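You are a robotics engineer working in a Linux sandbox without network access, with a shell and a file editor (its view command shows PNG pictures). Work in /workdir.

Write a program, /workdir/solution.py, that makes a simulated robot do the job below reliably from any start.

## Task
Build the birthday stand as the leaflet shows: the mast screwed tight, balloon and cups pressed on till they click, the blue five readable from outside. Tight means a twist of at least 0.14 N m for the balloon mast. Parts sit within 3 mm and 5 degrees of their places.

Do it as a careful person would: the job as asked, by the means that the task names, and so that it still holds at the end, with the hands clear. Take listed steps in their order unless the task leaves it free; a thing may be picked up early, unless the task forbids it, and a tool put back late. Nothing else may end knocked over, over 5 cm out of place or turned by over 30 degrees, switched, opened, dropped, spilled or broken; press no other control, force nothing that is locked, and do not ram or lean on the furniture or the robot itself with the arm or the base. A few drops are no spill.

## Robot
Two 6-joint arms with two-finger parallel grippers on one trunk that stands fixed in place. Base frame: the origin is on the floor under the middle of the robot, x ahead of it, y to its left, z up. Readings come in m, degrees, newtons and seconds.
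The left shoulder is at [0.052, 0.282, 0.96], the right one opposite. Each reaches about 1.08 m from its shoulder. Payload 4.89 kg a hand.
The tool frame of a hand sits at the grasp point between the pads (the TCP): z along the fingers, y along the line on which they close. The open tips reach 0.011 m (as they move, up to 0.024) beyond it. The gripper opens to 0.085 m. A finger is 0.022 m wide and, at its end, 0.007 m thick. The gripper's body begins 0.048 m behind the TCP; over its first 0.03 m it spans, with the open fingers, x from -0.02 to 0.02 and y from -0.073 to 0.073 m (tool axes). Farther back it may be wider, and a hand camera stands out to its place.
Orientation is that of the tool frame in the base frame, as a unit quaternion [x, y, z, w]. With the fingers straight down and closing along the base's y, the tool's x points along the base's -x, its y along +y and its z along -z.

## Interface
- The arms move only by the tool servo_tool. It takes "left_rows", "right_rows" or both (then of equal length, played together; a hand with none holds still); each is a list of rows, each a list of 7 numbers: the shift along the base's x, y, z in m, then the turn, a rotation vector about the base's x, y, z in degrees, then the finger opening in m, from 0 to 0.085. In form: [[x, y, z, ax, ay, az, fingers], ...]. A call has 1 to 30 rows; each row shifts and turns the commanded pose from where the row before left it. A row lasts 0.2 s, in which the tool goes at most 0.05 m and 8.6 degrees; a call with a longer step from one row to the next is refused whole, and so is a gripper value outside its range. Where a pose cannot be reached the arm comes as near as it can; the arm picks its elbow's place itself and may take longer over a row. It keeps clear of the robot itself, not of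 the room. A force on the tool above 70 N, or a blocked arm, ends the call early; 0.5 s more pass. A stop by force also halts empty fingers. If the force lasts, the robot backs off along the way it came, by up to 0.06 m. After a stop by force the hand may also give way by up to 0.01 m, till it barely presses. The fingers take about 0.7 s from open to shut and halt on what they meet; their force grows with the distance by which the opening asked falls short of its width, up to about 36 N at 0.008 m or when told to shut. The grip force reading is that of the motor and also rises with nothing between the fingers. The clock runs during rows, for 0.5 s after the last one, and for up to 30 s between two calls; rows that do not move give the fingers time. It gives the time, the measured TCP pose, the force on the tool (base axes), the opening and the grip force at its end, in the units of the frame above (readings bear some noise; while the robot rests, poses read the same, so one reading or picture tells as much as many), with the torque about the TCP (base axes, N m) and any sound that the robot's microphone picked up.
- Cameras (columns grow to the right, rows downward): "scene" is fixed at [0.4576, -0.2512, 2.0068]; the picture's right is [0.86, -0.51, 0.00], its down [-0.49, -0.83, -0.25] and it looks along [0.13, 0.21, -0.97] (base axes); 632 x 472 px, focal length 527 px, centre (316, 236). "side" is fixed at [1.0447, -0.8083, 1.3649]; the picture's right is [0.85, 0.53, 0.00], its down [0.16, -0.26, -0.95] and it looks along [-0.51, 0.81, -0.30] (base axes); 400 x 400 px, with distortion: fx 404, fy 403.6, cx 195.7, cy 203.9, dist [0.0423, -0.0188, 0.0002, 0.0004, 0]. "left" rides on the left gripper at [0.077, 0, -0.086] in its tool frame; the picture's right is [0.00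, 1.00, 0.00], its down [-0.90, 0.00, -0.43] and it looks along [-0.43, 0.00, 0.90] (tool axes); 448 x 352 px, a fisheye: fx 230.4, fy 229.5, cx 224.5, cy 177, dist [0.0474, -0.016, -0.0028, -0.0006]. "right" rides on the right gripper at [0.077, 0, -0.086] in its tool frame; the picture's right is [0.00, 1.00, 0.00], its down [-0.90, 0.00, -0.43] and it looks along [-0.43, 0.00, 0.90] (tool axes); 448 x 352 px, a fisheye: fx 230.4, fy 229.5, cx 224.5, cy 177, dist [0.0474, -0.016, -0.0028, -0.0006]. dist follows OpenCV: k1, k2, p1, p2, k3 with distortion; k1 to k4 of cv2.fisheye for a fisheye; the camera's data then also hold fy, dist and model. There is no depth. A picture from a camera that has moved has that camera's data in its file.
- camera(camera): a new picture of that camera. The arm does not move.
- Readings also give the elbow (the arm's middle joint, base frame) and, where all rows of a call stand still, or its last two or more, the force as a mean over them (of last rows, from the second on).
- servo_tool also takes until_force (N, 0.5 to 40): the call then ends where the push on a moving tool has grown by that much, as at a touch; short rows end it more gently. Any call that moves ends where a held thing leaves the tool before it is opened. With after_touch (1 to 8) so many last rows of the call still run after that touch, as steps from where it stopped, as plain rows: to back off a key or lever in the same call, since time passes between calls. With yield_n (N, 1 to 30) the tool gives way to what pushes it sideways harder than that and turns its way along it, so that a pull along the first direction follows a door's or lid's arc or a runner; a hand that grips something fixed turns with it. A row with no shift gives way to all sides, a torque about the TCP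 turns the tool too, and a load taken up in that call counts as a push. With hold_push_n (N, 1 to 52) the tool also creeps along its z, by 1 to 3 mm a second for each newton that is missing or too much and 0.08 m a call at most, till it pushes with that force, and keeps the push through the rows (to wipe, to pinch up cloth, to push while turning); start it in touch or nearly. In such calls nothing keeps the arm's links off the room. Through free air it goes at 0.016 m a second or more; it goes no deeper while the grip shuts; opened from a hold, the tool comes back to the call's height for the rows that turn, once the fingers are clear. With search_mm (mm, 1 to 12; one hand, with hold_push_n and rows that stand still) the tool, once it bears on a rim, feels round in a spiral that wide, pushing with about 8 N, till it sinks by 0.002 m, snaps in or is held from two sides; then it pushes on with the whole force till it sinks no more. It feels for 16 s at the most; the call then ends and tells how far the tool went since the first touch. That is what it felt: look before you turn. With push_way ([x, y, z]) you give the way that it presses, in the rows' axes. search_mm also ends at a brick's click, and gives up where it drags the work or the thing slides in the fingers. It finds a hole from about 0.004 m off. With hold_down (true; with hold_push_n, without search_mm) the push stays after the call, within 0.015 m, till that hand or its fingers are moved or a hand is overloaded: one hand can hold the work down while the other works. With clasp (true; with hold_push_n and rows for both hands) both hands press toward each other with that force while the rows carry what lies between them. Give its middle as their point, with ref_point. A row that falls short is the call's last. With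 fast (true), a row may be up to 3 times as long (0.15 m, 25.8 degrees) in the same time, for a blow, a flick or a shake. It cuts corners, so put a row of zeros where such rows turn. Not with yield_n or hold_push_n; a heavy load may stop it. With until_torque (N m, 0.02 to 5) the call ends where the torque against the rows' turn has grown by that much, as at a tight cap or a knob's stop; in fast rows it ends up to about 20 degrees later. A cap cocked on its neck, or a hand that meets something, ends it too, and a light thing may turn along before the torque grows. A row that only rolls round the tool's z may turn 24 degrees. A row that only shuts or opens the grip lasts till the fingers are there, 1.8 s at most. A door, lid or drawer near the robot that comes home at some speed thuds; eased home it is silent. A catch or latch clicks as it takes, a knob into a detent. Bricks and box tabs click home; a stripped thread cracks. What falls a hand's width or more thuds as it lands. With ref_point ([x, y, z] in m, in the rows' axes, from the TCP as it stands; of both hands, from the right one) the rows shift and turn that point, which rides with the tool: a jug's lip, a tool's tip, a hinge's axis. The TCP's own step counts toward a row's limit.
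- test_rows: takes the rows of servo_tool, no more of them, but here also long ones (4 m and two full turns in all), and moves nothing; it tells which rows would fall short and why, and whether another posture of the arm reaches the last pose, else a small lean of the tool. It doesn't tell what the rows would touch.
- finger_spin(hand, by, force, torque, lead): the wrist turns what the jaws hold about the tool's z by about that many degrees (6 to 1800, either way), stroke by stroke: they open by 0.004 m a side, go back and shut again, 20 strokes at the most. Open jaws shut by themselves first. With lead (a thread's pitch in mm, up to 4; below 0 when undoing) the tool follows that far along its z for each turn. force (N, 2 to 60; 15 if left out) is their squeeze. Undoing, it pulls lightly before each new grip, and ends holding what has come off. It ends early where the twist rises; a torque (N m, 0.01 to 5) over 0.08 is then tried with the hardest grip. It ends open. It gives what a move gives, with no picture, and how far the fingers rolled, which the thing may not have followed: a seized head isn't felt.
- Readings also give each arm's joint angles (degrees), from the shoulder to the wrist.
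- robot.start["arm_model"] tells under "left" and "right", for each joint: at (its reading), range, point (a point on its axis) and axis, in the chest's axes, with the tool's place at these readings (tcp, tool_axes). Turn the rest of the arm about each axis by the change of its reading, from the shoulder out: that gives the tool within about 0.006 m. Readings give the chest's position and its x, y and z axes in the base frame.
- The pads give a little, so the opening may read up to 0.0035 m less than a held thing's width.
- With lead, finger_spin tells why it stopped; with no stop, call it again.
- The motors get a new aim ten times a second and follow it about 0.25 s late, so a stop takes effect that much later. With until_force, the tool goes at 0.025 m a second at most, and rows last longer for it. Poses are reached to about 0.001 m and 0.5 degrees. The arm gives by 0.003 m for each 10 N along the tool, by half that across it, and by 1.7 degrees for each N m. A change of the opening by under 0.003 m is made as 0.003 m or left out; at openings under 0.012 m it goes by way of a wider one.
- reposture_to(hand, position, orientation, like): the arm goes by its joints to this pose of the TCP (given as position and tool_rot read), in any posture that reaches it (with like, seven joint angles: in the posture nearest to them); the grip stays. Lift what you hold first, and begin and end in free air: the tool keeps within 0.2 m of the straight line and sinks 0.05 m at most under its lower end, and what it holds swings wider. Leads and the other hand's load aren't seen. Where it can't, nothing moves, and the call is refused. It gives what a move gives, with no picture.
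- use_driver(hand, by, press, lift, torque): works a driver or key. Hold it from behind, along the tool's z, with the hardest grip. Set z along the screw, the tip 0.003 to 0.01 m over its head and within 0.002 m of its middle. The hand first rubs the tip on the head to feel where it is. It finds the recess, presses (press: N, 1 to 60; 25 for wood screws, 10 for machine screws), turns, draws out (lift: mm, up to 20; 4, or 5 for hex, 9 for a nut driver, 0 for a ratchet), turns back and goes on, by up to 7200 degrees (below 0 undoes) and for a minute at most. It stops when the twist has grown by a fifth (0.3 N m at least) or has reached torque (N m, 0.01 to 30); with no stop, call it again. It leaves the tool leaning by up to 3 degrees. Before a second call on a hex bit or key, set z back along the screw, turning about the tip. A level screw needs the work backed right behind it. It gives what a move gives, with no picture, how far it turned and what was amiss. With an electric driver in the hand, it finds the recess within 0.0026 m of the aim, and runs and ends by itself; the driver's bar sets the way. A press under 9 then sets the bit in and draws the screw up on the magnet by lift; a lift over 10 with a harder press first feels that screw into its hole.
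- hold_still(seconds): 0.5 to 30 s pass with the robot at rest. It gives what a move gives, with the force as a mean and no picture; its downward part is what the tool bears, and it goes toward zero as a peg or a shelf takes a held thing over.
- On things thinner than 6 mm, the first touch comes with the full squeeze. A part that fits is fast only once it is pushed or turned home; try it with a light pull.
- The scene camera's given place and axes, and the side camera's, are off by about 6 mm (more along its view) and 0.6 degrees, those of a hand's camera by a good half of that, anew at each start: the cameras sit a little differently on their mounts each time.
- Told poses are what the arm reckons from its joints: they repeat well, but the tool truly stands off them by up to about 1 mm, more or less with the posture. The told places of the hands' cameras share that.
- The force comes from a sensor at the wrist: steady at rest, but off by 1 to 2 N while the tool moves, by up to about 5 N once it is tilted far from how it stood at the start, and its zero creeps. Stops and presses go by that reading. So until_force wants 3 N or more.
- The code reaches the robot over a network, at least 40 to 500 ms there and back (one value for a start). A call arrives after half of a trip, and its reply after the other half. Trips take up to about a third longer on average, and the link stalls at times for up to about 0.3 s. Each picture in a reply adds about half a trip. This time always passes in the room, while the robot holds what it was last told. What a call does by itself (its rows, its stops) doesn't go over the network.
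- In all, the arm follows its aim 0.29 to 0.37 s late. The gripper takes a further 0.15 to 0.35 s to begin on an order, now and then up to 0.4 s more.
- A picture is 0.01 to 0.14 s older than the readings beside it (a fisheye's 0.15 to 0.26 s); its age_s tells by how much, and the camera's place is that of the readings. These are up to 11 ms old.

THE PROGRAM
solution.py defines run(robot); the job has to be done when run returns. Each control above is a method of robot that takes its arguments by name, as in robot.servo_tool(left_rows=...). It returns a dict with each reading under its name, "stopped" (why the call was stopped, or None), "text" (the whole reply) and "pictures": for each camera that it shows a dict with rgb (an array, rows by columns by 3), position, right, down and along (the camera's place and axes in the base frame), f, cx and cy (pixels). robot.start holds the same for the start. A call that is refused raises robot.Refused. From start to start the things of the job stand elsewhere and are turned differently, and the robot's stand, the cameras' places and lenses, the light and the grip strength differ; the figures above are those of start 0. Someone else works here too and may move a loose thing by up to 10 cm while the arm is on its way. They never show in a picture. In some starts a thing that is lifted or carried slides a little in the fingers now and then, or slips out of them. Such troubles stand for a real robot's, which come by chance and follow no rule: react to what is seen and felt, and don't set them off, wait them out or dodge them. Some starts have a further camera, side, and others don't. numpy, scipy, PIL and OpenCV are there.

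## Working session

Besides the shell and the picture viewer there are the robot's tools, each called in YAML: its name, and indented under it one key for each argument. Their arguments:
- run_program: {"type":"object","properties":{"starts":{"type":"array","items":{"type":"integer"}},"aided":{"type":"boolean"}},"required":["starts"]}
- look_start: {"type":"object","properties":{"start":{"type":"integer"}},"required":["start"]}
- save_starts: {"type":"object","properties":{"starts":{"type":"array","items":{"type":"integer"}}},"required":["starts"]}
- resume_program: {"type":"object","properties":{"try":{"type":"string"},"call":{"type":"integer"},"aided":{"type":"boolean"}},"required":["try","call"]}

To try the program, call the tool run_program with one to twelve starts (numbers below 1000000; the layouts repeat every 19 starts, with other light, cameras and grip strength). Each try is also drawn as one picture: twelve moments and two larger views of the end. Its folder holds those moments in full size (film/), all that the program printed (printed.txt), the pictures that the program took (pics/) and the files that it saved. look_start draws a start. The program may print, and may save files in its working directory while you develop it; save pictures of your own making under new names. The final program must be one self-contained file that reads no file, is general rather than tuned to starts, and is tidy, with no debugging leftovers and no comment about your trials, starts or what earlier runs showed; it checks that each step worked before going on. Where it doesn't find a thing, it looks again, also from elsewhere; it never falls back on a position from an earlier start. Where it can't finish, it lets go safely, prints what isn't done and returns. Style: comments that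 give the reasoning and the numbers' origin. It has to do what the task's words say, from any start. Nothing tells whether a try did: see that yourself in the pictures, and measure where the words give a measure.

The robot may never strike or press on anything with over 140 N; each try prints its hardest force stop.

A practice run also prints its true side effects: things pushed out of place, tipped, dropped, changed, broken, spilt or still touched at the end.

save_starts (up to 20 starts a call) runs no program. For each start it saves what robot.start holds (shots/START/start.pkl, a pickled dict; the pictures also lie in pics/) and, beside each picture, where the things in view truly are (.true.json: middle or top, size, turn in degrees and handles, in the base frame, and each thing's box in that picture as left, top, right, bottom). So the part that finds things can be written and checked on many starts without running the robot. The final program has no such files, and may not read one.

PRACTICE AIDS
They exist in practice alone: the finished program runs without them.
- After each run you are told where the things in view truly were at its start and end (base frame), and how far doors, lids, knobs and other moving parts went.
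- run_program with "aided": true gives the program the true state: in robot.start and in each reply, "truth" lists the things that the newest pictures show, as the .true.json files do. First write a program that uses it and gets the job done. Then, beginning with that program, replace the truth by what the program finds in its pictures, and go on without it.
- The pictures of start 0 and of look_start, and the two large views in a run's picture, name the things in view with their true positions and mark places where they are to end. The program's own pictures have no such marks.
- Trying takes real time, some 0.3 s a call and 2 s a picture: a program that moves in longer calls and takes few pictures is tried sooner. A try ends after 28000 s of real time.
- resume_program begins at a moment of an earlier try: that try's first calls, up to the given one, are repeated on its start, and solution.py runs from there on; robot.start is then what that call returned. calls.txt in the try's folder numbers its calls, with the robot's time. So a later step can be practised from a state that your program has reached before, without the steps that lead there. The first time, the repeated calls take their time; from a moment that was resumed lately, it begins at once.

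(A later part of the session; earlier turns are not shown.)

```bash
cd /workdir && cat src/f_table.py src/g_arms.py
```

```text
# ---------------------------------------------------------------------------------------------
# What is known of the table
# ---------------------------------------------------------------------------------------------

LEAST_SCORE = 0.42                          # real parts overlap their outline by 0.5 to 0.9, stray patches by less
LEAST_FIT = 0.35                            # share of an outline that lies on edges when the fit is right
FRONT_OF_ROBOT = 0.26                       # nearer than this, pictures show the robot's own frame


class Table:
    """The stand, the leaflet, the racks and the parts, as last seen."""

    def __init__(self, level):
        self.level = level
        self.stand = None                   # pose of the middle of its top
        self.leaflet = None
        self.racks = {}
        self.loose = []
        self.mounted = []                   # in the stand's frame
        self.others = []                    # further solids that a plan has to keep clear of
        self.phantoms = []                  # seen from afar, but not there on a closer look
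        self.shunned = []                   # tool poses at which the present step has failed
        self.emptied = []                   # points from which parts were taken
        self.leeway = 0.0                   # so much of the room kept round loose things is waived in a tight spot

    def set_level(self, level):
        """Corrects the table's height. What was placed by the old one has to be seen anew."""
        self.leaflet.pose = pose((level - self.level) * UP) @ self.leaflet.pose
        self.level, self.racks, self.loose = level, {}, []

    def ground(self, kind, p):
        """The height on which a part at about this pose rests, and how deep that is in a rack's hole."""
        middle = carry(p, kind.middle)
        if kind.grips and self.on_stand(middle):
            return self.level + STAND_HEIGHT, 0.0
        if kind.grips and any(rack.blocks()[0].distance(np.r_[middle[:2], self.level + 0.01]) < 0
                              for rack in self.racks.values()):
            sunk = RACK_HOLE if p[2, 2] > 0.9 else 0.0
            return self.level + RACK_HEIGHT - sunk, sunk
        return self.level, 0.0

    def without(self, *parts):
        """The same record, short of some loose or mounted parts."""
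        rest = copy.copy(self)
        rest.loose, rest.mounted = ([p for p in group if p not in parts] for group in (self.loose, self.mounted))
        return rest

    def beside(self, blocks):
        """The same record with some more solids in it."""
        more = copy.copy(self)
        more.others = blocks
        return more

    def of_kind(self, kind):
        return [part for part in self.loose if part.kind is kind]

    def on_stand(self, point):
        return length((point - origin(self.stand))[:2]) < STAND_RADIUS

    def inland(self, points):
        """How far points lie inside the area that is sure to be table, because things stood all round it."""
        marks = ([block.corners() for block in self.boards()] + [carry(self.leaflet.pose, [[-0.2, 0, 0], [0.2, 0, 0]])]
                 + [point[None] for point in self.emptied])
        edges = ConvexHull(np.concatenate(marks)[:, :2]).equations
        return -(points[..., :2] @ edges[:, :2].T + edges[:, 2]).max(-1)

    def parts(self):
        """Loose and mounted parts in the base frame."""
        return self.loose + [part.moved(self.stand) for part in self.mounted]

    def boards(self):
        """The flat things that parts stand in, over which the fingertips have to work closely."""
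        return ([drum(STAND_RADIUS / MM, -STAND_HEIGHT / MM, 0).at(self.stand)]
                + [block for rack in self.racks.values() for block in rack.blocks()])

    def obstacles(self):
        """All else to keep clear of. What only the scene camera has placed is given more room."""
        return ([drum(4, 0, 12).at(self.stand)] + self.leaflet.blocks(pad=6 * MM - self.leeway) + self.others
                + [block for part in self.loose for block in part.blocks(pad=2 * MM - self.leeway)]
                + [block for part in self.mounted for block in part.blocks(self.stand)])

    def hidden(self, view, point):
        """The pixels in which something nearer may hide a thing at the point."""
        eye = origin(view.pose)
        canvas = view.hidden.copy()
        for part in self.parts():
            if length(part.middle - eye) < length(point - eye):
                view.cover(part.shape(), canvas)
        for board in self.boards():         # a thing beside a board is partly hidden from across it
            foot = np.r_[point[:2], board.corners()[:, 2].min() + 2 * MM]
            if board.distance(foot) > 0 > board.distance(np.linspace(foot, eye, 60)).min():
                canvas |= view.showing(board)
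        return cv2.dilate(canvas, np.ones((3, 3), np.uint8))

    def region(self, view, middle, radius):
        """The pixels that show the table within a radius of a point."""
        rows, columns = np.indices(view.size)[:, ::2, ::2]
        spots = view.on_level(np.stack([columns, rows], -1), self.level + 0.02)
        inside = (length(spots[..., :2] - middle[:2]) < radius) & (spots[..., 0] > FRONT_OF_ROBOT)
        return cv2.resize(inside.astype(np.uint8), view.size[::-1], interpolation=cv2.INTER_NEAREST) > 0

    def fit_stand(self, view, stand, near=None, level=True):
        """Fits the stand by its empty holes and its parts, those near a point counting most.

        Gives its pose and how well the edges agree. To a camera that is not yet calibrated it need
        not seem level, nor at its height.
        """
        taken = [origin(part.pose)[:2] for part in self.mounted]
        sightings = []
        for mark in ([hole for hole in HOLES if all(length(origin(hole.pose)[:2] - spot) > 0.01 for spot in taken)]
                     + [part for part in self.mounted if part.kind is not CANDLE]):
            middle, rest = carry(stand, mark.middle), self.without(mark)
            rest.stand = stand
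            weight = 1.0 if near is None else 0.25 + 2 * np.exp(-length(middle - near) / 0.04)
            sightings.append(Sighting(view, mark, rest.hidden(view, middle), weight))
        free = 1e-4 if level else 1.0
        step, quality = fit_edges(sightings, lambda step: [stand @ nudge(step)] * len(sightings),
                                  np.array([2, 2, 5 * free, 15 * free, 15 * free, 15]) * 1e-3, 7)
        return stand @ nudge(step), quality

    def track_stand(self, view, near=None):
        """Corrects the stand's pose if the picture shows it about where it was; tells whether it does."""
        stand, quality = self.fit_stand(view, self.stand, near)
        if quality > LEAST_FIT:
            self.stand = stand
        return quality > LEAST_FIT

    def find_stand(self, view, middle, half, heights=(0,)):
        """The stand's pose, sought afresh within `half` of a point and at these offsets in height, or None."""
        guesses = [guess_stand(view, np.r_[middle[:2], self.level + STAND_HEIGHT + h], half) for h in heights]
        fits = [self.fit_stand(view, guess, level=len(heights) == 1) for guess in guesses if guess is not None]
        stand, quality = max(fits, key=lambda fit: fit[1], default=(None, 0.0))
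        return stand if quality > LEAST_FIT else None

    def find_leaflet(self, view):
        """Finds the leaflet: about where it was, or else afresh."""
        fit = self.leaflet and slide(view, self.leaflet, view.hidden, 10)
        if fit and fit.score > 0.5:
            self.leaflet = fit
            return
        region = self.region(view, origin(self.stand), 0.6)
        fits = []
        for patch in detect(view, LEAFLET, view.hidden, region, self.ground, self.level, 2):
            # Glare beside it can pull the overlap askew, so its edges choose among the headings.
            for facing in heading(patch.middle - origin(self.stand)) - 90 + np.arange(-60, 61, 10):
                guess = match(view, view.shown['leaflet'], view.hidden, LEAFLET, [turn('z', facing)],
                              patch.middle, 0.15, self.ground)
                if guess.score > 0.55:
                    fits.append(slide(view, guess, view.hidden, 20))
        self.leaflet = max((fit for fit in fits if fit.score > 0.35), key=lambda fit: fit.score, default=self.leaflet)

    def find_racks(self, view):
        """Seeks each rack under the parts that come in it, or where it last was."""
        hidden = view.cover([piece for part in self.parts() for piece in part.pieces()], view.hidden.copy())
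        for kind, tenants in zip(RACKS, RACK_TENANTS):
            seeds = [part.middle for part in self.loose if part.kind in tenants]
            seeds = [self.racks[kind].middle] if kind in self.racks else [np.median(seeds, axis=0)] if seeds else []
            for seed in seeds:
                rough = match_any_way(view, view.shown['rack'], hidden, kind, seed, self.ground)
                if rough.score > 0.55:
                    self.racks[kind] = slide(view, rough, hidden, 4)

    def spot(self, view, kinds, middle, radius, phantoms=(), least=LEAST_SCORE):
        """The loose parts of some kinds in a region of a picture, the surest first."""
        known = [part.moved(self.stand) for part in self.mounted] + [part for part in self.loose if part.kind not in kinds]
        known = cv2.dilate(view.cover([piece for part in known for piece in part.pieces()], view.hidden.copy()),
                           np.ones((5, 5), np.uint8))
        # The leaflet has the parts printed on it, so it counts as hiding them. But then a strip of its
        # edge would pass for a half hidden mast, so for that it counts as plainly being something else.
        sheet, spared = (view.showing(block) for block in self.leaflet.blocks(pad=2 * MM))
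        view = copy.copy(view)
        view.shown = view.shown | {'mast': view.shown['mast'] * ((sheet | spared) == 0)}
        region = self.region(view, middle, radius)
        rivals = []
        for kind in kinds:
            hidden = known if kind is MAST else known | sheet
            for rough in detect(view, kind, hidden, region, self.ground, self.level, 10):
                if rough.score > 0.3:       # a real part has both the colour and the edges; glare has no edges
                    fit = slide(view, rough, hidden, 3)
                    doubts = sum(other.kind is kind and length(other.middle - fit.middle) < 25 * MM
                                 for other in phantoms)
                    rivals.append(replace(fit, score=np.sqrt(rough.score * fit.score) * 0.6 ** doubts))
        found, claimed = [], np.zeros(view.size, np.uint8)
        for part in sorted(rivals, key=lambda part: -part.score):      # kinds of like colour: the better fit wins
            own = view.cover(part.pieces(), np.zeros(view.size, np.uint8))
            if part.score > least and (own & claimed).sum() < 0.5 * own.sum():
                found.append(part)
                claimed |= own
        return found

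    def note(self, found, wanted):
        """Takes in newly seen parts. Those seen earlier stay until more of their kind are known than there are."""
        earlier = [old for old in self.loose if all(length((old.middle - new.middle)[:2]) > 20 * MM for new in found)]
        self.loose = [part for kind, count in wanted.items()
                      for part in [part for part in found + earlier if part.kind is kind][:count]]


# ---------------------------------------------------------------------------------------------
# Moving the arms
# ---------------------------------------------------------------------------------------------

# Swung outward and high, the arms hide nothing on the table from the scene camera.
PARKED = np.array([-30.0, -15, 75, 60, 90, 0])
# How far a point of the arm or hand moves at most for a turn of each joint, m per radian.
LEVERS = np.array([0.9, 0.9, 0.6, 0.35, 0.25, 0.11])
TRANSIT_GAP = 14 * MM                       # room kept on a long move, where the arm lags and cuts corners
CREEPING_GAP = 3 * MM                       # and on a slow one, out of a tight spot
TRANSIT_HEIGHT = 70 * MM                    # clears loose parts even where someone has moved them
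CARRYING_HEIGHT = 42 * MM                   # a load only clears the cups, so that it has not far to fall
RELEASE = 10 * MM                           # by how much the fingers open to let go


def stride(a, b):
    return np.radians(np.abs(a - b)) @ LEVERS


def between(a, b, count):
    """Poses evenly along the straight way from a to b, both included."""
    share = np.linspace(0, 1, count)[:, None]
    spin = Rotation.from_matrix(b[:3, :3] @ a[:3, :3].T).as_rotvec()
    return pose(origin(a) + share * (origin(b) - origin(a)), Rotation.from_rotvec(share * spin).as_matrix() @ a[:3, :3])


def steps_through(poses):
    """The shifts and rotation vectors that lead from each pose to the next."""
    spins = Rotation.from_matrix((poses[1:] @ inverse(poses[:-1]))[:, :3, :3]).as_rotvec(degrees=True)
    return np.c_[np.diff(origin(poses), axis=0), spins]


def leg(hand, a, b, count):
    """Postures from a to b in even joint steps, bent so that the TCP goes straight if the arm can follow that."""
    def straightened(count):
        tools = arm_at(hand, np.linspace(a, b, count))[0]
        return joints_for(hand, pose(np.linspace(*origin(tools[[0, -1]]), count), tools[:, :3, :3]))

    q, slack = straightened(24)
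    if slack[1:-1].min() > 0 and np.abs(np.diff([a, *q, b], axis=0)).max() < 20:
        return straightened(count)[0]
    return np.linspace(a, b, count)


def arm_blocks(hand, q, opening):
    tool, rods = arm_at(hand, q)
    return [rod(*r) for r in rods] + [block.at(tool) for block in gripper_blocks(opening)]


class Shape:
    """One arm as padded points, with its fingers at each of the openings and perhaps a load."""

    def __init__(self, hand, openings, load=None):
        self.hand, self.loaded = hand, load is not None
        points, pads = zip(*(gripper_points(round(opening, 3)) for opening in openings))
        if load is not None:
            points, pads = (*points, carry(load.pose, load.kind.skin)), (*pads, np.zeros(len(load.kind.skin)))
        self.points, unique = np.unique(np.concatenate(points), axis=0, return_index=True)
        self.pads = np.concatenate(pads)[unique]

    def at(self, q):
        tool, rods = arm_at(self.hand, q)
        share = np.linspace(0, 1, 8)[:, None]
        links = [a[..., None, :] + share * (b - a)[..., None, :] for a, b, _ in rods]
        return (np.concatenate([carry(tool, self.points)] + links, -2),
                np.r_[self.pads, np.repeat([radius for _, _, radius in rods], len(share))])


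def leg_is_clear(shape, a, b, blocks, table, gap, first, last):
    """Whether a leg keeps its distance from things and, with a load, stays over the table."""
    q = leg(shape.hand, a, b, int(stride(a, b) / 0.022) + 2)
    points, pads = shape.at(q)
    hand = points[:, :len(shape.points)]
    gone = np.r_[0, np.cumsum(length(np.diff(hand, axis=0)).mean(1))]
    demands = [(hand[..., 2].min(1) - table.level, CARRYING_HEIGHT if shape.loaded else TRANSIT_HEIGHT, 0.5),
               ((points[..., 2] - pads).min(1) - table.level, gap, 0.1), (gaps(points, pads, blocks), gap, 0.1)]
    if shape.loaded:
        demands.append((table.inland(origin(arm_at(shape.hand, q)[0])), -0.03, 0.0))
    for room, wanted, slope in demands:
        # An end of the route may lie closer to things than a long move should; the demand grows from there.
        need = np.full(len(q), wanted)
        if first:
            need = np.minimum(need, room[0] - 1.5 * MM + slope * np.maximum(gone - 0.02, 0))
        if last:
            need = np.minimum(need, room[-1] - 1.5 * MM + slope * np.maximum(gone[-1] - gone - 0.02, 0))
        if (room < need).any():
            return False
    return True


def waypoints(hand, start, goal):
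    """Postures that a route may pass: over and behind its ends, and scattered about the direct way."""
    random, stops, tools = np.random.default_rng(0), [PARKED], []
    for end, other in ((start, goal), (goal, start)):
        tool = arm_at(hand, end)[0]
        ways = [UP * h for h in (0.015, 0.03, 0.06, 0.1, 0.15, 0.22)] + [-z_axis(tool) * h for h in (0.04, 0.09)]
        tools += list(pose(ways) @ tool)
        raised = [end - lift * np.array([0, 1, 0, 1, 0, 0]) for lift in (10, 20, 30)]
        stops += raised + [np.r_[r[:3], other[3:]] for r in raised]
    direct = leg(hand, start, goal, 60)
    tools += list(pose(random.uniform([-0.1, -0.1, 0], [0.1, 0.1, 0.08], (60, 3))) @ arm_at(hand, direct)[0])
    q, slack = joints_for(hand, np.array(tools))
    scatter = random.normal(size=(60, 6)) * [20, 10, 15, 20, 20, 40] - [0, 15, 0, 15, 0, 0]
    return list(np.clip([*stops, *q[slack > 0], *(direct + scatter)], JOINT_LOW, JOINT_HIGH))


def find_route(shape, start, goal, blocks, table, gap):
    """Joint postures to pass on the way to the goal: the shortest chain of clear legs, and with a load a low one."""
    nodes = [start, goal] + waypoints(shape.hand, start, goal)
    heights = origin(arm_at(shape.hand, np.array(nodes))[0])[:, 2]
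    tolls = 0.1 + 6 * shape.loaded * np.maximum(heights - heights[:2].max(), 0)    # a stop costs as long as 0.1 m
    queue, reached = [(0.0, 0.0, [0])], set()
    while queue:
        _, cost, path = heapq.heappop(queue)
        here = nodes[path[-1]]
        if path[-1] in reached:
            continue
        if len(path) > 1 and not leg_is_clear(shape, nodes[path[-2]], here, blocks, table, gap, len(path) == 2, here is goal):
            continue
        if here is goal:
            return [nodes[i] for i in path[1:]]
        reached.add(path[-1])
        for i in set(range(len(nodes))) - reached:
            further = cost + stride(here, nodes[i]) + tolls[i]
            heapq.heappush(queue, (further + stride(nodes[i], goal), further, path + [i]))
    return None


class Arms:
    """The robot's controls in terms of poses, with what each hand was last told and holds."""

    def __init__(self, robot):
        self.robot = robot
        self.reading = robot.start
        self.order = {hand: min(self.width(hand), WIDE_OPEN) for hand in HANDS}
        self.load = dict.fromkeys(HANDS)
        self.heard = []
        self.unloaded = 0.0

    def tool(self, hand):
        return pose(self.reading[hand + '_position'], Rotation.from_quat(self.reading[hand + '_tool_rot']).as_matrix())

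    def joints(self, hand):
        q = joints_for(hand, self.tool(hand))[0]
        q[5] += 360 * round((self.reading[hand + '_joint angles'][-1] - q[5]) / 360)    # the wrist may be wound further
        return q

    def width(self, hand):
        return self.reading[hand + '_gripper_width']

    def force(self, hand):
        return np.array(self.reading[hand + '_force'])

    def bearing(self, hand):
        """The upward force on a hand once it has come to rest."""
        self.rest(hand, 3)
        return self.force(hand)[2]

    def blocks(self, hand):
        return arm_blocks(hand, self.joints(hand), self.width(hand))

    def call(self, control, **arguments):
        try:
            self.reading = getattr(self.robot, control)(**arguments)
        except self.robot.Refused as refusal:
            raise Setback(f'{control} was refused: {refusal}') from refusal
        self.heard.append(str(self.reading.get('heard')))
        return self.reading

    def clicked(self):
        return any(word in sound for sound in self.heard for word in ('snap', 'click'))

    def play(self, hand, steps, **options):
        """Runs rows (shift and rotation vector); tells whether they ran to their end."""
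        rows = [[*map(float, step), float(self.order[hand])] for step in steps]
        for first in range(0, len(rows), 30):
            if self.call('servo_tool', **{hand + '_rows': rows[first:first + 30]}, **options)['stopped']:
                return False
        return True

    def rest(self, hand, rows=2, **options):
        return self.play(hand, np.zeros((rows, 6)), **options)

    def set_fingers(self, hand, opening):
        self.order[hand] = opening
        self.rest(hand, 1)

    def follow(self, hand, path, pace, **options):
        """Follows path(count), a list of poses, with as few rows as the pace (m a row) allows."""
        count = 2
        while True:
            rows = steps_through(path(count))
            excess = max(length(rows[:, :3]).max() / pace, length(rows[:, 3:]).max() / 8.3)    # a row may turn 8.6 degrees
            if excess <= 1:
                return self.play(hand, rows, **options)
            count = max(count + 1, int((count - 1) * min(excess, 4)) + 1)

    def line(self, hand, goal, pace=0.02, **options):
        here = self.tool(hand)
        return self.follow(hand, lambda count: between(here, goal, count), pace, **options)

    def shift(self, hand, way, pace=0.02, **options):
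        return self.line(hand, pose(way) @ self.tool(hand), pace, **options)

    def travel(self, hand, goal, table):
        """Moves to the joint posture `goal`, round what is on the table and round the other arm."""
        start = self.joints(hand)
        if stride(start, goal) < 2 * MM:
            return
        shape = Shape(hand, [self.width(hand)], self.load[hand])
        blocks = (table.boards() + table.obstacles() if table.leaflet else []) + self.blocks(OTHER[hand])
        route = find_route(shape, start, goal, blocks, table, TRANSIT_GAP)
        pace = 0.025 if shape.loaded else 0.045             # a part that slips out at speed skids a long way
        if route is None:
            route, pace = find_route(shape, start, goal, blocks, table, CREEPING_GAP), 0.01
        if route is None:
            raise NoRoute(f'no clear way for the {hand} arm')
        for stop in route:
            here = self.joints(hand)
            if not self.follow(hand, lambda count: arm_at(hand, leg(hand, here, stop, count))[0], pace):
                raise Setback(f'the {hand} arm was stopped on its way: {self.reading["stopped"]}')

    def hinders(self, hand, tools):
        """Whether the other arm is so near any of these poses that the robot may hold this one back."""
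        points, pads = Shape(hand, [self.width(hand) + RELEASE]).at(joints_for(hand, tools)[0])
        return gaps(points, pads, self.blocks(OTHER[hand])).min() < 25 * MM
```

```bash
cd /workdir && cat src/h_plan.py
```

```text
# ---------------------------------------------------------------------------------------------
# Choosing grips, hand-overs and viewpoints. Costs are on one scale, where 1 is a mild drawback.
# ---------------------------------------------------------------------------------------------

BACK_OFF = 55 * MM                          # the straight way into and out of a grip
LIFT = 30 * MM                              # takes any part out of its hole in a rack
ELBOW_ROOM = 35 * MM                        # beside a part, for an open finger and its links
HOVER = 32 * MM                             # this far over its seat, a held part leaves the seat in view
MARGINS = {20 * MM: 0.0, 10 * MM: 0.7}      # by how much the open fingers exceed the part, and the cost
HAND_OVER_COST = 4.0
SHIFTING_COST = 12.0                        # of taking a part only to lay it where it can be taken properly

COMPASS = turn('z', np.arange(0, 360, 30))
ATTITUDES = np.concatenate([COMPASS] + [(COMPASS[:, None] @ turn('y', lean) @ COMPASS).reshape(-1, 4, 4)
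                                        for lean in (20, 40, 60, 80)]) @ DOWN


@dataclass
class Option:
    """A pose for a hand, with what it costs."""
    cost: float
    hand: str
    tool: np.ndarray = None
    opening: float = 0.0
    grip: Grip = None


def cheapest(options):
    return min(options, key=lambda option: option.cost)


def backed(tool, distance):
    return tool @ pose((0, 0, -distance))


def raised(tool, height):
    return pose(height * UP) @ tool


def tilt(tool):
    return angle(z_axis(tool), -UP)


def hovering(tool, kind):
    """From the tool's pose with a part at home, its pose for a look at both the part and the seat."""
    away = 15 * MM * unit(tool[..., :3, 0] * [1, 1, 0])
    return pose((kind.entry - kind.seat + HOVER) * UP - away) @ tool


def strain(hand, tools):
    """The cost of the postures alone: infinite out of reach, and rising toward the joints' limits."""
    slack = joints_for(hand, tools)[1]
    return np.where(slack > 0, (tilt(tools) / 45) ** 2 + 1.5 * ramp(slack, 20, 0) ** 2, np.inf)


def aversion(tools, table):
    """The cost of going about a thing in nearly the way that has just failed."""
    return sum(2 * ramp(swing(tools, failed), 50, 0) * (length(origin(tools - failed)) < 0.1) for failed in table.shunned)


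def crowding(shape, tools, table, wanted=15 * MM):
    """The cost of how near the arm comes to things; infinite if it may touch them."""
    points, pads = shape.at(joints_for(shape.hand, tools)[0])
    beside = gaps(points, pads, table.obstacles(), wanted)
    below = np.minimum(gaps(points, pads, table.boards(), wanted),
                       (points[..., 2] - pads).min(-1) - table.level + table.leeway / 2)
    cost = 4 * ramp(beside, wanted, 0) ** 2 + ramp(below, wanted / 4, 0)
    return np.where((beside > wanted / 15) & (below > wanted / 30), cost, np.inf)


def best_way(shape, ways, table):
    """Of several ways, each a stack of poses that begins with the grip, the cheapest as an Option."""
    costs = strain(shape.hand, ways).max(-1) + aversion(ways[:, 0], table)
    best = Option(np.inf, shape.hand)
    for index in np.argsort(costs):
        if costs[index] >= best.cost:
            break
        cost = costs[index] + crowding(shape, ways[index], table).max()
        if cost < best.cost:
            best = Option(cost, shape.hand, ways[index, 0])
    return best


def nearest(tools, tool):
    """Of like poses, those within 20 degrees of an earlier choice, if there is one."""
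    return tools if tool is None else tools[swing(tools, tool) < max(20, swing(tools, tool).min() + 1)]


def way_to_take(table, part, hand, grip, like=None):
    tools = nearest(part.pose @ part.kind.twins @ grip.approach, like)
    tools = tools[tilt(tools) < 62]
    best = Option(np.inf, hand)
    if not len(tools) or (grip.skew and part.pose[2, 2] > 0.5):
        return best
    ways = np.stack([backed(tools, d) for d in np.linspace(0, BACK_OFF, 4)] + [raised(tools, LIFT)], 1)
    for margin, penalty in MARGINS.items():
        opening = grip.width + margin + 32 * MM * np.tan(np.radians(abs(grip.skew)))    # a slanting pad is 32 mm long
        if best.cost > penalty + strain(hand, ways).max(-1).min():
            found = best_way(Shape(hand, [grip.width, opening]), ways, table.without(part))
            best = cheapest([best, Option(found.cost + penalty + grip.cost, hand, found.tool, opening, grip)])
    return best


def way_to_place(table, goal, hand, held, width, like=None):
    """How a hand sets a part home, given the part's pose in the tool frame."""
    kind = goal.kind
    tools = nearest(table.stand @ goal.pose @ kind.twins @ inverse(held), like)
    if tilt(tools[0]) > kind.lean + (0 if like is None else 8):     # a measured hold is never quite the planned one
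        return Option(np.inf, hand)
    ways = np.stack([tools, backed(tools, BACK_OFF / 2), backed(tools, BACK_OFF),
                     raised(tools, kind.entry - kind.seat + 5 * MM), hovering(tools, kind)], 1)
    return best_way(Shape(hand, [width, width + RELEASE]), ways, table)


def ways_to_place(table, goal, hand):
    """For each grip that serves to place the part, how the hand would do it; the cheapest first."""
    options = []
    for grip in goal.kind.grips:
        way = way_to_place(table, goal, hand, inverse(grip.tool), grip.width)
        options.append(Option(way.cost + grip.cost, hand, way.tool, grip=grip))
    return sorted((option for option in options if option.cost < np.inf), key=lambda option: option.cost)


def way_to_press(table, goal, hand):
    """How the shut fingertips come down on top of a part at its place; leaning, they touch with an edge."""
    turns = ANY_WAY if goal.kind.round else turn('z', [0, 180])     # the tips' width goes along a figure's top
    tips = np.array([turn('x', lean) @ pose((0, 5.5 * MM * np.sign(lean), 0)) for lean in range(-30, 31, 10)])
    top = table.stand @ goal.pose @ pose(goal.kind.skin[:, 2].max() * UP)
    tools = backed((top @ turns[:, None] @ tips).reshape(-1, 4, 4) @ DOWN, fingertip(0))
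    return best_way(Shape(hand, [0]), np.stack([tools, raised(tools, LIFT)], 1), table.without(goal))


def shove_gains(table, part, ahead, runs):
    """How much better off a part is after each of ever longer runs; minus infinity from where it is blocked."""
    solids, ends = table.boards() + table.obstacles(), part.middle + runs[:, None] * ahead
    room = gaps(np.concatenate(part.shape()) + runs[:, None, None] * ahead + 3 * MM * UP, 0, solids, ELBOW_ROOM)
    around = gaps((ends[:, None] + circle(ELBOW_ROOM, 12))[:, :, None], 0, solids, 15 * MM).clip(0).mean(1)
    gains = np.minimum(runs, ELBOW_ROOM) - runs / 10 + room + 8 * around + 2 * np.minimum(table.inland(ends), 0.02)
    return np.where(np.cumprod(room > min(room[0], 0) - 2 * MM) * (runs > 10 * MM), 100 * gains, -np.inf)


def way_to_shove(table, part):
    """How shut fingertips push a part into the open: an Option for where they come down, and their shift."""
    rest, skin, runs = table.without(part), carry(part.pose, part.kind.skin), np.arange(0, 81, 5) * MM
    moves = sorted(((shove_gains(rest, part, ahead, runs), ahead) for ahead in circle(1, 24)), key=lambda move: -move[0].max())
    attitudes = (ANY_WAY[:, None, None] @ turn('y', [10, 20, 30, 40])[:, None] @ COMPASS).reshape(-1, 4, 4) @ DOWN
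    pads = np.concatenate([block.corners() for block in gripper_blocks(0)[:2]])
    best, best_shift = Option(np.inf, HANDS[0]), None
    for (gains, ahead), aside, hand in itertools.product(moves, (0, -12 * MM, 12 * MM), HANDS):
        spot, gains = part.middle + aside * np.cross(UP, ahead), gains - 100 * abs(aside)
        offsets = (skin - spot) * [1, 1, 0]
        first, square = (-(offsets @ ahead)[length(np.cross(offsets, ahead)) < half].min(initial=0) for half in (12 * MM, 5 * MM))
        tips = np.r_[(spot - (first + 13 * MM) * ahead)[:2], skin[:, 2].min() + 8 * MM]
        if (-gains.max() >= best.cost or first > square + 10 * MM       # then the push would only glance off
                or gaps(tips[None], 7 * MM, rest.boards() + rest.obstacles()) < 0):
            continue
        fingers, tools = Shape(hand, [0]), backed(pose(tips) @ attitudes, fingertip(0))
        tools = raised(tools, skin[:, 2].min() + 3 * MM - carry(tools, pads)[..., 2].min(1, keepdims=True))
        shifts = (runs + 8 * MM)[:, None] * ahead
        tools = tools[strain(hand, pose(shifts[gains.argmax()]) @ tools) < np.inf]
        way = best_way(fingers, np.stack([tools, raised(tools, LIFT)], 1), table)
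        if way.cost < np.inf:
            clear = np.cumprod(crowding(fingers, pose(shifts) @ way.tool, rest) < np.inf)
            costs = np.where(clear, way.cost - gains, np.inf)
            if costs.min() < best.cost:
                best, best_shift = Option(costs.min(), hand, way.tool), shifts[costs.argmin()]
    return best, best_shift


def way_to_put_down(table, hand, load, width):
    """How a hand lays its load on the table, at a free spot near the stand."""
    kind, middle = load.kind, origin(table.stand)
    spots = np.concatenate([circle(radius, 24) for radius in (0.16, 0.2, 0.25)]) + middle - STAND_HEIGHT * UP
    room = (gaps(spots[:, None], kind.radius, table.boards() + table.obstacles(), 0.05)
            + np.minimum(table.inland(spots), 0.04) - 0.1 * length(spots - middle))
    for spot in spots[np.argsort(-room)[:16]]:
        rests = [resting(kind, turn('z', a) @ rest, spot, table.ground).pose
                 for rest in kind.rests[:3] for a in range(0, 360, 30)]
        tools = (np.array(rests)[:, None] @ kind.twins @ inverse(load.pose)).reshape(-1, 4, 4)
        tools = raised(tools[tilt(tools) < 62], 3 * MM)
        ways = np.stack([tools, raised(tools, LIFT), backed(tools, BACK_OFF)], 1)
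        way = best_way(Shape(hand, [width, width + RELEASE]), ways, table)
        if way.cost < np.inf:
            break
    return way


def way_to_pass(table, giver, load, width, grip):
    """Where two hands meet so that the taker gets `grip` on the giver's load: an Option for each, or None."""
    taker, opening = OTHER[giver], grip.width + 16 * MM
    shapes = Shape(giver, [width, width + RELEASE], load), Shape(taker, [grip.width, opening])
    # First the grippers alone: the taker comes in, then the giver opens and draws back.
    relative = load.pose @ load.kind.twins @ grip.tool
    giving = [block.at(pose((0, 0, -d))) for w, d in ((width, 0), (width + RELEASE, 0), (width + RELEASE, 0.02))
              for block in gripper_blocks(w)]
    room = np.min([gaps(carry(backed(relative, d), shapes[1].points), shapes[1].pads, giving, 0.01)
                   for d in (0, 0.02)], axis=0)
    chosen = np.argsort(-room)[:4]
    chosen = chosen[room[chosen] > 2 * MM]
    if not len(chosen):
        return None
    # Then the arms, low and well inland, so that a part that slips out stays on the table.
    spots = origin(table.stand) + np.concatenate([np.r_[[h * UP], circle(0.08, 6, h), circle(0.16, 10, h)]
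                                                  for h in (0.05, 0.1, 0.16, 0.22)])
    risks = 10 * (spots[:, 2] - table.level) + 3 * ramp(table.inland(spots), 0.1, 0)
    risks[gaps(spots[:, None], 0, table.obstacles(), 0.1) < 0.08] = np.inf
    gives = (pose(spots)[:, None] @ ATTITUDES).reshape(-1, 4, 4)
    costs = (strain(giver, gives) + strain(giver, backed(gives, BACK_OFF))) / 2 + np.repeat(risks, len(ATTITUDES))
    gives, costs = gives[costs < np.inf], costs[costs < np.inf]
    takes = gives[:, None] @ relative[chosen]
    costs = (costs[:, None] + np.maximum(strain(taker, takes), strain(taker, backed(takes, BACK_OFF)))
             + 2 * ramp(room[chosen], 0.01, 0))
    for index, twin in zip(*np.unravel_index(np.argsort(costs, axis=None)[:400], costs.shape)):
        give, take = gives[index], takes[index, twin]
        if costs[index, twin] == np.inf:
            break
        if all(crowding(shape, np.array([tool, backed(tool, BACK_OFF)]), table, wanted=0.03).max() < 1
               for shape, tool in zip(shapes, (give, take))) and arms_apart(shapes, (give, take)):
            return (Option(costs[index, twin], giver, give), Option(costs[index, twin], taker, take, opening, grip))
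    return None


def arms_apart(shapes, tools):
    """Whether each arm and hand keeps well off the other arm's links."""
    postures = [joints_for(shape.hand, tool)[0] for shape, tool in zip(shapes, tools)]
    return all(gaps(*shapes[a].at(postures[a]), [rod(*r) for r in arm_at(shapes[b].hand, postures[b])[1]]) > 0.025
               for a, b in ((0, 1), (1, 0)))


def plan_hand_over(table, goal, giver, load, width, placings=None):
    """The cheapest hand-over after which the other hand can place the load: Options for both, or None."""
    for placing in (ways_to_place(table, goal, OTHER[giver]) if placings is None else placings)[:8]:
        meeting = way_to_pass(table, giver, load, width, placing.grip)
        if meeting:
            meeting[0].cost += placing.cost
            return meeting
    return None


def plan_taking(table, part, goal, hands=HANDS):
    """The best way to take a part, counting in what it then costs to get it home."""
    table = table.without(part)
    placings = {hand: ways_to_place(table, goal, hand) for hand in HANDS}
    best = Option(np.inf, hands[0])
    for placing in sorted((p for hand in hands for p in placings[hand]), key=lambda p: p.cost):
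        if placing.cost < best.cost:
            way = way_to_take(table, part, placing.hand, placing.grip)
            way.cost += placing.cost - placing.grip.cost
            best = cheapest([best, way])
    if best.cost > HAND_OVER_COST + 2:
        ways = [way_to_take(table, part, hand, grip) for hand in hands for grip in part.kind.grips]
        for way in sorted(ways, key=lambda way: way.cost):
            if way.cost + HAND_OVER_COST + 2 < best.cost:
                meeting = plan_hand_over(table, goal, way.hand, Part(part.kind, inverse(way.grip.tool)),
                                         way.grip.width, placings[OTHER[way.hand]])
                way.cost += HAND_OVER_COST + (meeting[0].cost / 2 if meeting else SHIFTING_COST)
                best = cheapest([best, way])
    return best


def looking_along(sights):
    """A measure for `viewpoint` that favours any of some directions of sight."""
    return lambda tools, sight: angle(sight[:, None], sights).min(1) / 20


def slanting(headings, dip):
    """Directions of sight, dipping below the level."""
    return (turn('z', headings) @ turn('y', dip))[..., :3, 0]


def viewpoint(table, shape, point, distance, misfit, subject=None):
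    """A tool pose from which the hand's camera has a free view of a point.

    misfit(tools, sights) tells how far each falls short of the kind of view that is wanted.
    """
    attitudes = ATTITUDES[tilt(ATTITUDES) < 65]
    tools, costs = [], []
    for farther, higher in itertools.product((1, 1.25, 1.6), (0, 16)):      # the point may be higher in the picture
        spot = origin(HAND_CAMERA @ turn('x', higher) @ pose((0, 0, farther * distance)))
        tools.append(pose(point) @ attitudes @ pose(-spot))
        costs.append(np.full(len(attitudes), 3 * (farther - 1) + higher / 32))
    tools = np.concatenate(tools)
    eyes = origin(tools @ HAND_CAMERA)
    costs = (np.concatenate(costs) + strain(shape.hand, tools) / 2 + misfit(tools, point - eyes) ** 2
             + aversion(tools, table))
    best, obstacles = Option(np.inf, shape.hand), table.without(subject).obstacles() + table.boards()
    for index in np.argsort(costs):
        if costs[index] >= best.cost:
            break
        cost = costs[index] + 3 * ramp(gaps(np.linspace(point, eyes[index], 16)[2:], 0, obstacles), 0.02, 0.005)
        if cost < best.cost:
            cost += crowding(shape, tools[index], table, wanted=0.04)
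            best = cheapest([best, Option(cost, shape.hand, tools[index])])
    if best.tool is None:
        raise Setback(f'the {shape.hand} camera cannot get a view of {np.round(point, 2)}')
    return best.tool
```

```bash
cd /workdir && cat src/i_eyes.py
```

```text
# ---------------------------------------------------------------------------------------------
# Looking
# ---------------------------------------------------------------------------------------------

WORK_RADIUS = 0.55                          # parts are sought this far round the stand
CLOSE = 0.17                                # from this far a hand camera has about 1.4 pixels to the mm
FROM_ABOVE = looking_along(slanting(np.arange(0, 360, 30), 65))
# Roll and lean of the tool for calibrating: rolls show up a camera's sideways error, leans that along the tool.
CALIBRATION_TURNS = ((-110, -20), (-40, 20), (30, -20), (100, 20))


class Eyes:
    """Takes pictures and keeps the table's record, with the corrections found for each camera's told pose."""

    def __init__(self, arms, table):
        self.arms, self.table = arms, table
        self.trim = dict.fromkeys(('scene', *HANDS), np.eye(4))
        self.at_first = None                # the scene camera's picture before anything was touched

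    def park(self, hands=HANDS):
        with contextlib.suppress(NoRoute):  # one arm may have to wait for the other
            self.arms.travel(hands[0], PARKED, self.table)
        for hand in reversed(hands):
            self.arms.travel(hand, PARKED, self.table)

    def move(self, hand, tool):
        self.arms.travel(hand, joints_for(hand, tool)[0], self.table)

    def look(self, camera, middle):
        """A picture of the table round a point, with the robot's own arms marked as hiding it."""
        if camera in HANDS:
            self.arms.rest(camera)          # the arm is 0.37 s late and a picture up to 0.26 s old
        view = View(self.arms.robot.camera(camera=camera)['pictures'][camera], self.trim[camera])
        for hand in HANDS:
            if hand == camera:
                view.cover([b.at(self.arms.tool(hand)).skin(15 * MM) for b in gripper_blocks(self.arms.width(hand))[:-1]])
            else:
                view.cover([b.at(STANDING, 2 * MM if camera in HANDS else 10 * MM).corners() for b in self.arms.blocks(hand)])
        view.read_colours(np.r_[middle[:2], self.table.level])
        return view

    def look_from(self, hand, point, distance, misfit=FROM_ABOVE, subject=None):
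        arms = self.arms
        shape = Shape(hand, [arms.width(hand)] + ([] if arms.load[hand] else [WIDE_OPEN]), arms.load[hand])
        self.move(hand, viewpoint(self.table.beside(arms.blocks(OTHER[hand])), shape, point, distance, misfit, subject))
        if not arms.load[hand] and arms.order[hand] < WIDE_OPEN:    # shut fingers hide the middle of the picture
            arms.set_fingers(hand, WIDE_OPEN)
        return self.look(hand, point)

    def look_across(self, hand, point, line, subject):
        """A close, slanting view of a point from either end of a level line, or from any side."""
        self.park([OTHER[hand]])
        sides = np.arange(0, 360, 30) if line is None else heading(line) + np.array([0, 180])
        return self.look_from(hand, point, CLOSE, looking_along(slanting(sides, 48)), subject)

    def witness(self, hand, point, line, subject=None):
        """A low view of what the other hand is doing at a point, past the fingers that close along a line."""
        sights = slanting(heading(line) + np.array([-30, 30, 150, 210]), 32)
        return self.look_from(hand, point, 0.24, looking_along(sights), subject)

    def align(self, view, near):
        """Shifts a view so that it has the stand where the record has it, as the two arms differ by a mm or two."""
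        stand, quality = self.table.fit_stand(view, self.table.stand, near)
        if quality > LEAST_FIT:
            view.pose = self.table.stand @ inverse(stand) @ view.pose

    def survey(self, wanted, sought=None):
        """Brings the record up to date from the scene camera, with both arms out of its way."""
        table = self.table
        self.park()
        # Before the stand is known, the search takes in all that both arms can reach.
        middle, half = (np.array([0.65, 0, 0]), 0.35) if table.stand is None else (origin(table.stand), 0.13)
        view = self.look('scene', middle)
        # The hand cameras place the stand better than this one, so it is only sought when it has moved.
        if table.stand is None or table.fit_stand(view, table.stand)[1] < LEAST_FIT:
            stand = table.find_stand(view, middle, half)
            if stand is not None:
                table.stand = stand
            elif table.stand is None:
                raise Setback('the stand is not to be seen')
        table.find_leaflet(view)
        if table.leaflet is None:
            raise Setback('the leaflet is not to be seen')
        table.note(table.spot(view, wanted, origin(table.stand), WORK_RADIUS, table.phantoms), wanted)
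        self.at_first = self.at_first or view
        if sum(not part.upset for part in table.of_kind(sought)) < wanted[sought]:  # it may have rolled away, or lean
            changed = ramp(length(blur(view.log - self.at_first.log, 0.7)), 0.08, 0.2)
            view.relent(sought, changed)
            view.shown[sought.name] *= cv2.dilate(changed, np.ones((9, 9), np.uint8))
            table.note(table.spot(view, [sought], origin(table.stand), 1.6 * WORK_RADIUS, table.phantoms, 0.3), wanted)
        table.find_racks(view)

    def sweep(self, kind, wanted):
        """Goes over the table with the hand cameras until all parts of a kind are known."""
        for point in origin(self.table.stand) + np.r_[[[0, 0, 0]], circle(0.2, 6), circle(0.36, 10)]:
            hand = HANDS[int(point[1] < 0)]
            if len(self.table.of_kind(kind)) == wanted[kind]:
                return
            if gaps(point[None], 0, self.table.leaflet.blocks(), 0.05) > 0.03 and point[0] > FRONT_OF_ROBOT:
                self.park([OTHER[hand]])
                with contextlib.suppress(Setback):          # a spot that cannot be viewed is left out
                    view = self.look_from(hand, point, 0.3)
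                    self.table.note(self.table.spot(view, wanted, point, 0.17, self.table.phantoms), wanted)
                    if len(self.table.of_kind(kind)) < wanted[kind]:
                        view.relent(kind)
                        self.table.note(self.table.spot(view, [kind], point, 0.17, self.table.phantoms), wanted)

    def calibrate(self):
        """Finds the stand's true place and the errors of the hand cameras' mounts from views all round it."""
        table, shots = self.table, []
        for hand in HANDS:
            self.park([OTHER[hand]])
            outward = heading(origin(table.stand) - ARM_BASE[hand])
            for roll, lean in CALIBRATION_TURNS:
                like = turn('z', outward + roll) @ turn('y', lean) @ DOWN
                view = self.look_from(hand, origin(table.stand), 0.26, lambda tools, _: swing(tools, like) / 35)
                stand = table.find_stand(view, origin(table.stand), 0.06, np.arange(-24, 25, 8) * MM)
                if stand is not None:
                    sites = np.array([origin(hole.pose) for hole in HOLES])
                    pixels = view.project(carry(stand, sites))
                    shots.append((hand, view, sites[view.open_at(pixels)], pixels[view.open_at(pixels)]))
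        if any(sum(shot[0] == hand for shot in shots) < 3 for hand in HANDS):
            raise Setback('the hand cameras lost sight of the stand')

        def placed(x):
            return dict(zip(HANDS, map(nudge, (x[:6], x[6:12])))), table.stand @ nudge([*x[12:15], 0, 0, x[15]])

        def misses(x):
            trims, stand = placed(x)
            errors = [view.project(carry(view.pose @ inverse(view.told @ trims[hand]) @ stand, sites)) - pixels
                      for hand, view, sites, pixels in shots]
            return np.r_[np.concatenate(errors).ravel() / 0.4, x / sigmas]

        sigmas = np.array(([3.5 * MM] * 3 + [np.radians(0.4)] * 3) * 2 + [0.02] * 4)   # the mounts' stated scatter
        fit = least_squares(misses, np.zeros(16), x_scale=sigmas, loss='soft_l1')
        if np.percentile(np.abs(fit.fun), 90) > 3:
            raise Setback('the views of the stand disagree')
        trims, stand = placed(fit.x)
        self.trim.update(trims)
        table.set_level(origin(stand)[2] - STAND_HEIGHT)
        table.stand = stand
        # The scene camera is then shifted so that it has the stand in the same place.
        self.park()
        view = self.look('scene', origin(stand))
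        from_afar = table.find_stand(view, origin(stand), 0.04)
        if from_afar is None:
            raise Setback('the stand has been moved')
        self.trim['scene'] = inverse(view.told) @ pose(origin(stand - from_afar)) @ view.pose

    def refind_stand(self, hand):
        """Seeks the stand from further off, as after someone has moved it; gives the view that shows it."""
        for distance in (0.24, 0.34):
            view = self.look_from(hand, origin(self.table.stand), distance)
            if self.arms.load[hand]:
                view.cover(self.arms.load[hand].shape(self.arms.tool(hand)))
            stand = self.table.find_stand(view, origin(self.table.stand), 0.12)
            if stand is not None:
                self.table.stand = stand
                return view
        raise Setback('the stand is not where it was')

    def confirm(self, view, part, wanted):
        """Finds a part again in a close view, and gives it as seen there."""
        table = self.table
        table.loose.remove(part)
        if part.upset:
            view.relent(part.kind)
        found = table.spot(view, wanted, part.middle, 0.02 + part.kind.radius)
        if not any(new.kind is part.kind for new in found):     # it may lean, and then fits no way of resting well
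            found += detect(view, part.kind, table.hidden(view, part.middle) | view.showing(table.leaflet.blocks()[0]),
                            table.region(view, part.middle, part.kind.radius), table.ground, table.level, 3)[:1]
        table.note(found, wanted)
        found = [new for new in found if new.kind is part.kind and new in table.loose]
        if not found:
            table.phantoms.append(part)
            raise Setback(f'the {part.kind.name} is not where it was seen')
        return min(found, key=lambda new: length(new.middle - part.middle))

    def locate(self, views, part):
        """A loose part's pose from close views, in the first of which it has been found."""
        table = self.table
        table.loose.remove(part)
        hiddens = [table.hidden(view, part.middle) for view in views]
        for view in views if part.upset else ():
            view.relent(part.kind)

        def colour(guess):
            return np.mean([overlap(view, guess, hidden) for view, hidden in zip(views, hiddens)])

        # It may lean, or rest on something else than was thought: the first view only fixes the
        # line of sight that it lies on, and the others say where along that line it is.
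        sight = views[0].sight(part.middle)
        other = max((part.moved(pose(d * sight)) for d in np.arange(-40, 41, 2) * MM), key=colour)
        fits = [settle(views, part, hiddens, pose(part.middle), [2 * MM, 2 * MM, 0.5 * MM, 0.5, 0.5, 8]),
                settle(views, other, hiddens, pose(other.middle), [2 * MM, 2 * MM, 2 * MM, 7, 7, 8]),
                *tumble(views, other, hiddens)]
        self.debug = [(fit, colour(fit)) for fit in fits]
        # A fit with more freedom has to be plainly better; the more so for a cup, whose glints mislead.
        doubt = 0.07 if part.kind is CUP and not part.upset else 0.035
        merits = [np.sqrt(fit.score * colour(fit)) - less for fit, less in zip(fits, (0, doubt, *[doubt + 0.015] * 4))]
        fit = fits[np.argmax(merits)]
        if part.kind is STAR and not part.sunk:     # only the peg tells its points apart, and that is not in the table
            fit = max((settle(views, Part(STAR, spun), hiddens, pose(fit.middle), [MM, MM, MM, 2, 2, 2], 4)
                       for spun in fit.pose @ STAR_SPINS),
                      key=lambda fit: fit.score - (np.concatenate(fit.shape())[:, 2].min() < table.level - 5 * MM))
        if fit.score < LEAST_FIT:
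            table.phantoms.append(part)
            raise Setback(f'the views of the {part.kind.name} disagree')
        table.loose.append(fit)
        return fit

    def measure_load(self, hand, views):
        """Finds how the load sits between the pads, which leave it free to slide and pivot along them."""
        load, tool = self.arms.load[hand], self.arms.tool(hand)
        part = load.moved(tool)
        hiddens = [self.table.hidden(view, part.middle) for view in views]
        about = tool @ pose((0, 0, fingertip(self.arms.width(hand)) - 6 * MM))
        wobble = 2 if load.kind is BALLOON else 0.3         # flat pads square up all but a ball
        fit = likelier(settle(views, part, hiddens, about, [1.2 * MM, 0.3 * MM, 1.2 * MM, wobble, 1.5, wobble], 6),
                       settle(views, part, hiddens, about, [4 * MM, 0.3 * MM, 4 * MM, wobble, 6, wobble], 20))
        if fit.score > LEAST_FIT:
            self.arms.load[hand] = fit.moved(inverse(tool))

    def sight_seat(self, hand, goal):
        """Measures the stand and a part that hovers over its seat; tells whether the stand is where it was.

        The hand's own camera sees both along nearly one line, so that its errors cancel, but it cannot
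        tell how far along that line the part has slid. The other hand's camera looks on from the side.
        """
        table, tool = self.table, self.arms.tool(hand)
        part, seat = self.arms.load[hand].moved(tool), origin(table.stand @ goal.pose)
        side = self.witness(OTHER[hand], carry(part.pose, 15 * MM * UP), tool[:3, 1])
        own = self.look(hand, origin(table.stand))
        table.loose.append(part)            # for the moment, as something that hides the stand
        in_place = table.track_stand(own, seat)
        if in_place:
            self.align(side, seat)
        table.loose.remove(part)
        self.measure_load(hand, [own, side])
        return in_place

    def seen_home(self, views, goal):
        """Whether pictures show a part at its place rather than higher up, askew or not at all."""
        home = goal.moved(self.table.stand)
        hiddens = [self.table.without(goal).hidden(view, home.middle) for view in views]
        fit = likelier(settle(views, home, hiddens, home.pose, [0.6 * MM, 0.6 * MM, 0.6 * MM, 1, 1, 1], 4),
                       settle(views, home, hiddens, home.pose, [0.6 * MM, 0.6 * MM, 5 * MM, 3, 3, 2], 14))
        return (fit.score > LEAST_FIT and length(fit.middle - home.middle) < 3 * MM
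                and angle(z_axis(fit.pose), UP) < 5)

    def inspect(self, hand, goal):
        """Looks at a part that a hand has just let go of, with both hands' cameras; tells whether it is home."""
        table = self.table
        own = self.look(hand, origin(table.stand))
        if not table.track_stand(own, origin(table.stand @ goal.pose)):
            own = self.refind_stand(hand)
        middle = goal.moved(table.stand).middle
        side = self.witness(OTHER[hand], middle, self.arms.tool(hand)[:3, 1], goal)
        self.align(side, middle)
        return self.seen_home([own, side], goal)

    def seen_reversed(self, hand, goal):
        """Whether a mounted figure, seen face on, plainly shows its back to the outside."""
        table = self.table
        home = table.stand @ goal.pose
        view = self.look_across(hand, carry(home, goal.kind.middle), home[:3, 1], goal)
        table.track_stand(view, origin(home))
        hiddens = [table.without(goal).hidden(view, origin(home))]
        fits = [settle([view], Part(goal.kind, p), hiddens, p, [MM, MM, MM, 1, 1, 2], 6)
                for p in table.stand @ goal.pose @ turn('z', [0, 180])]
        return likelier(*fits) is fits[1]
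```

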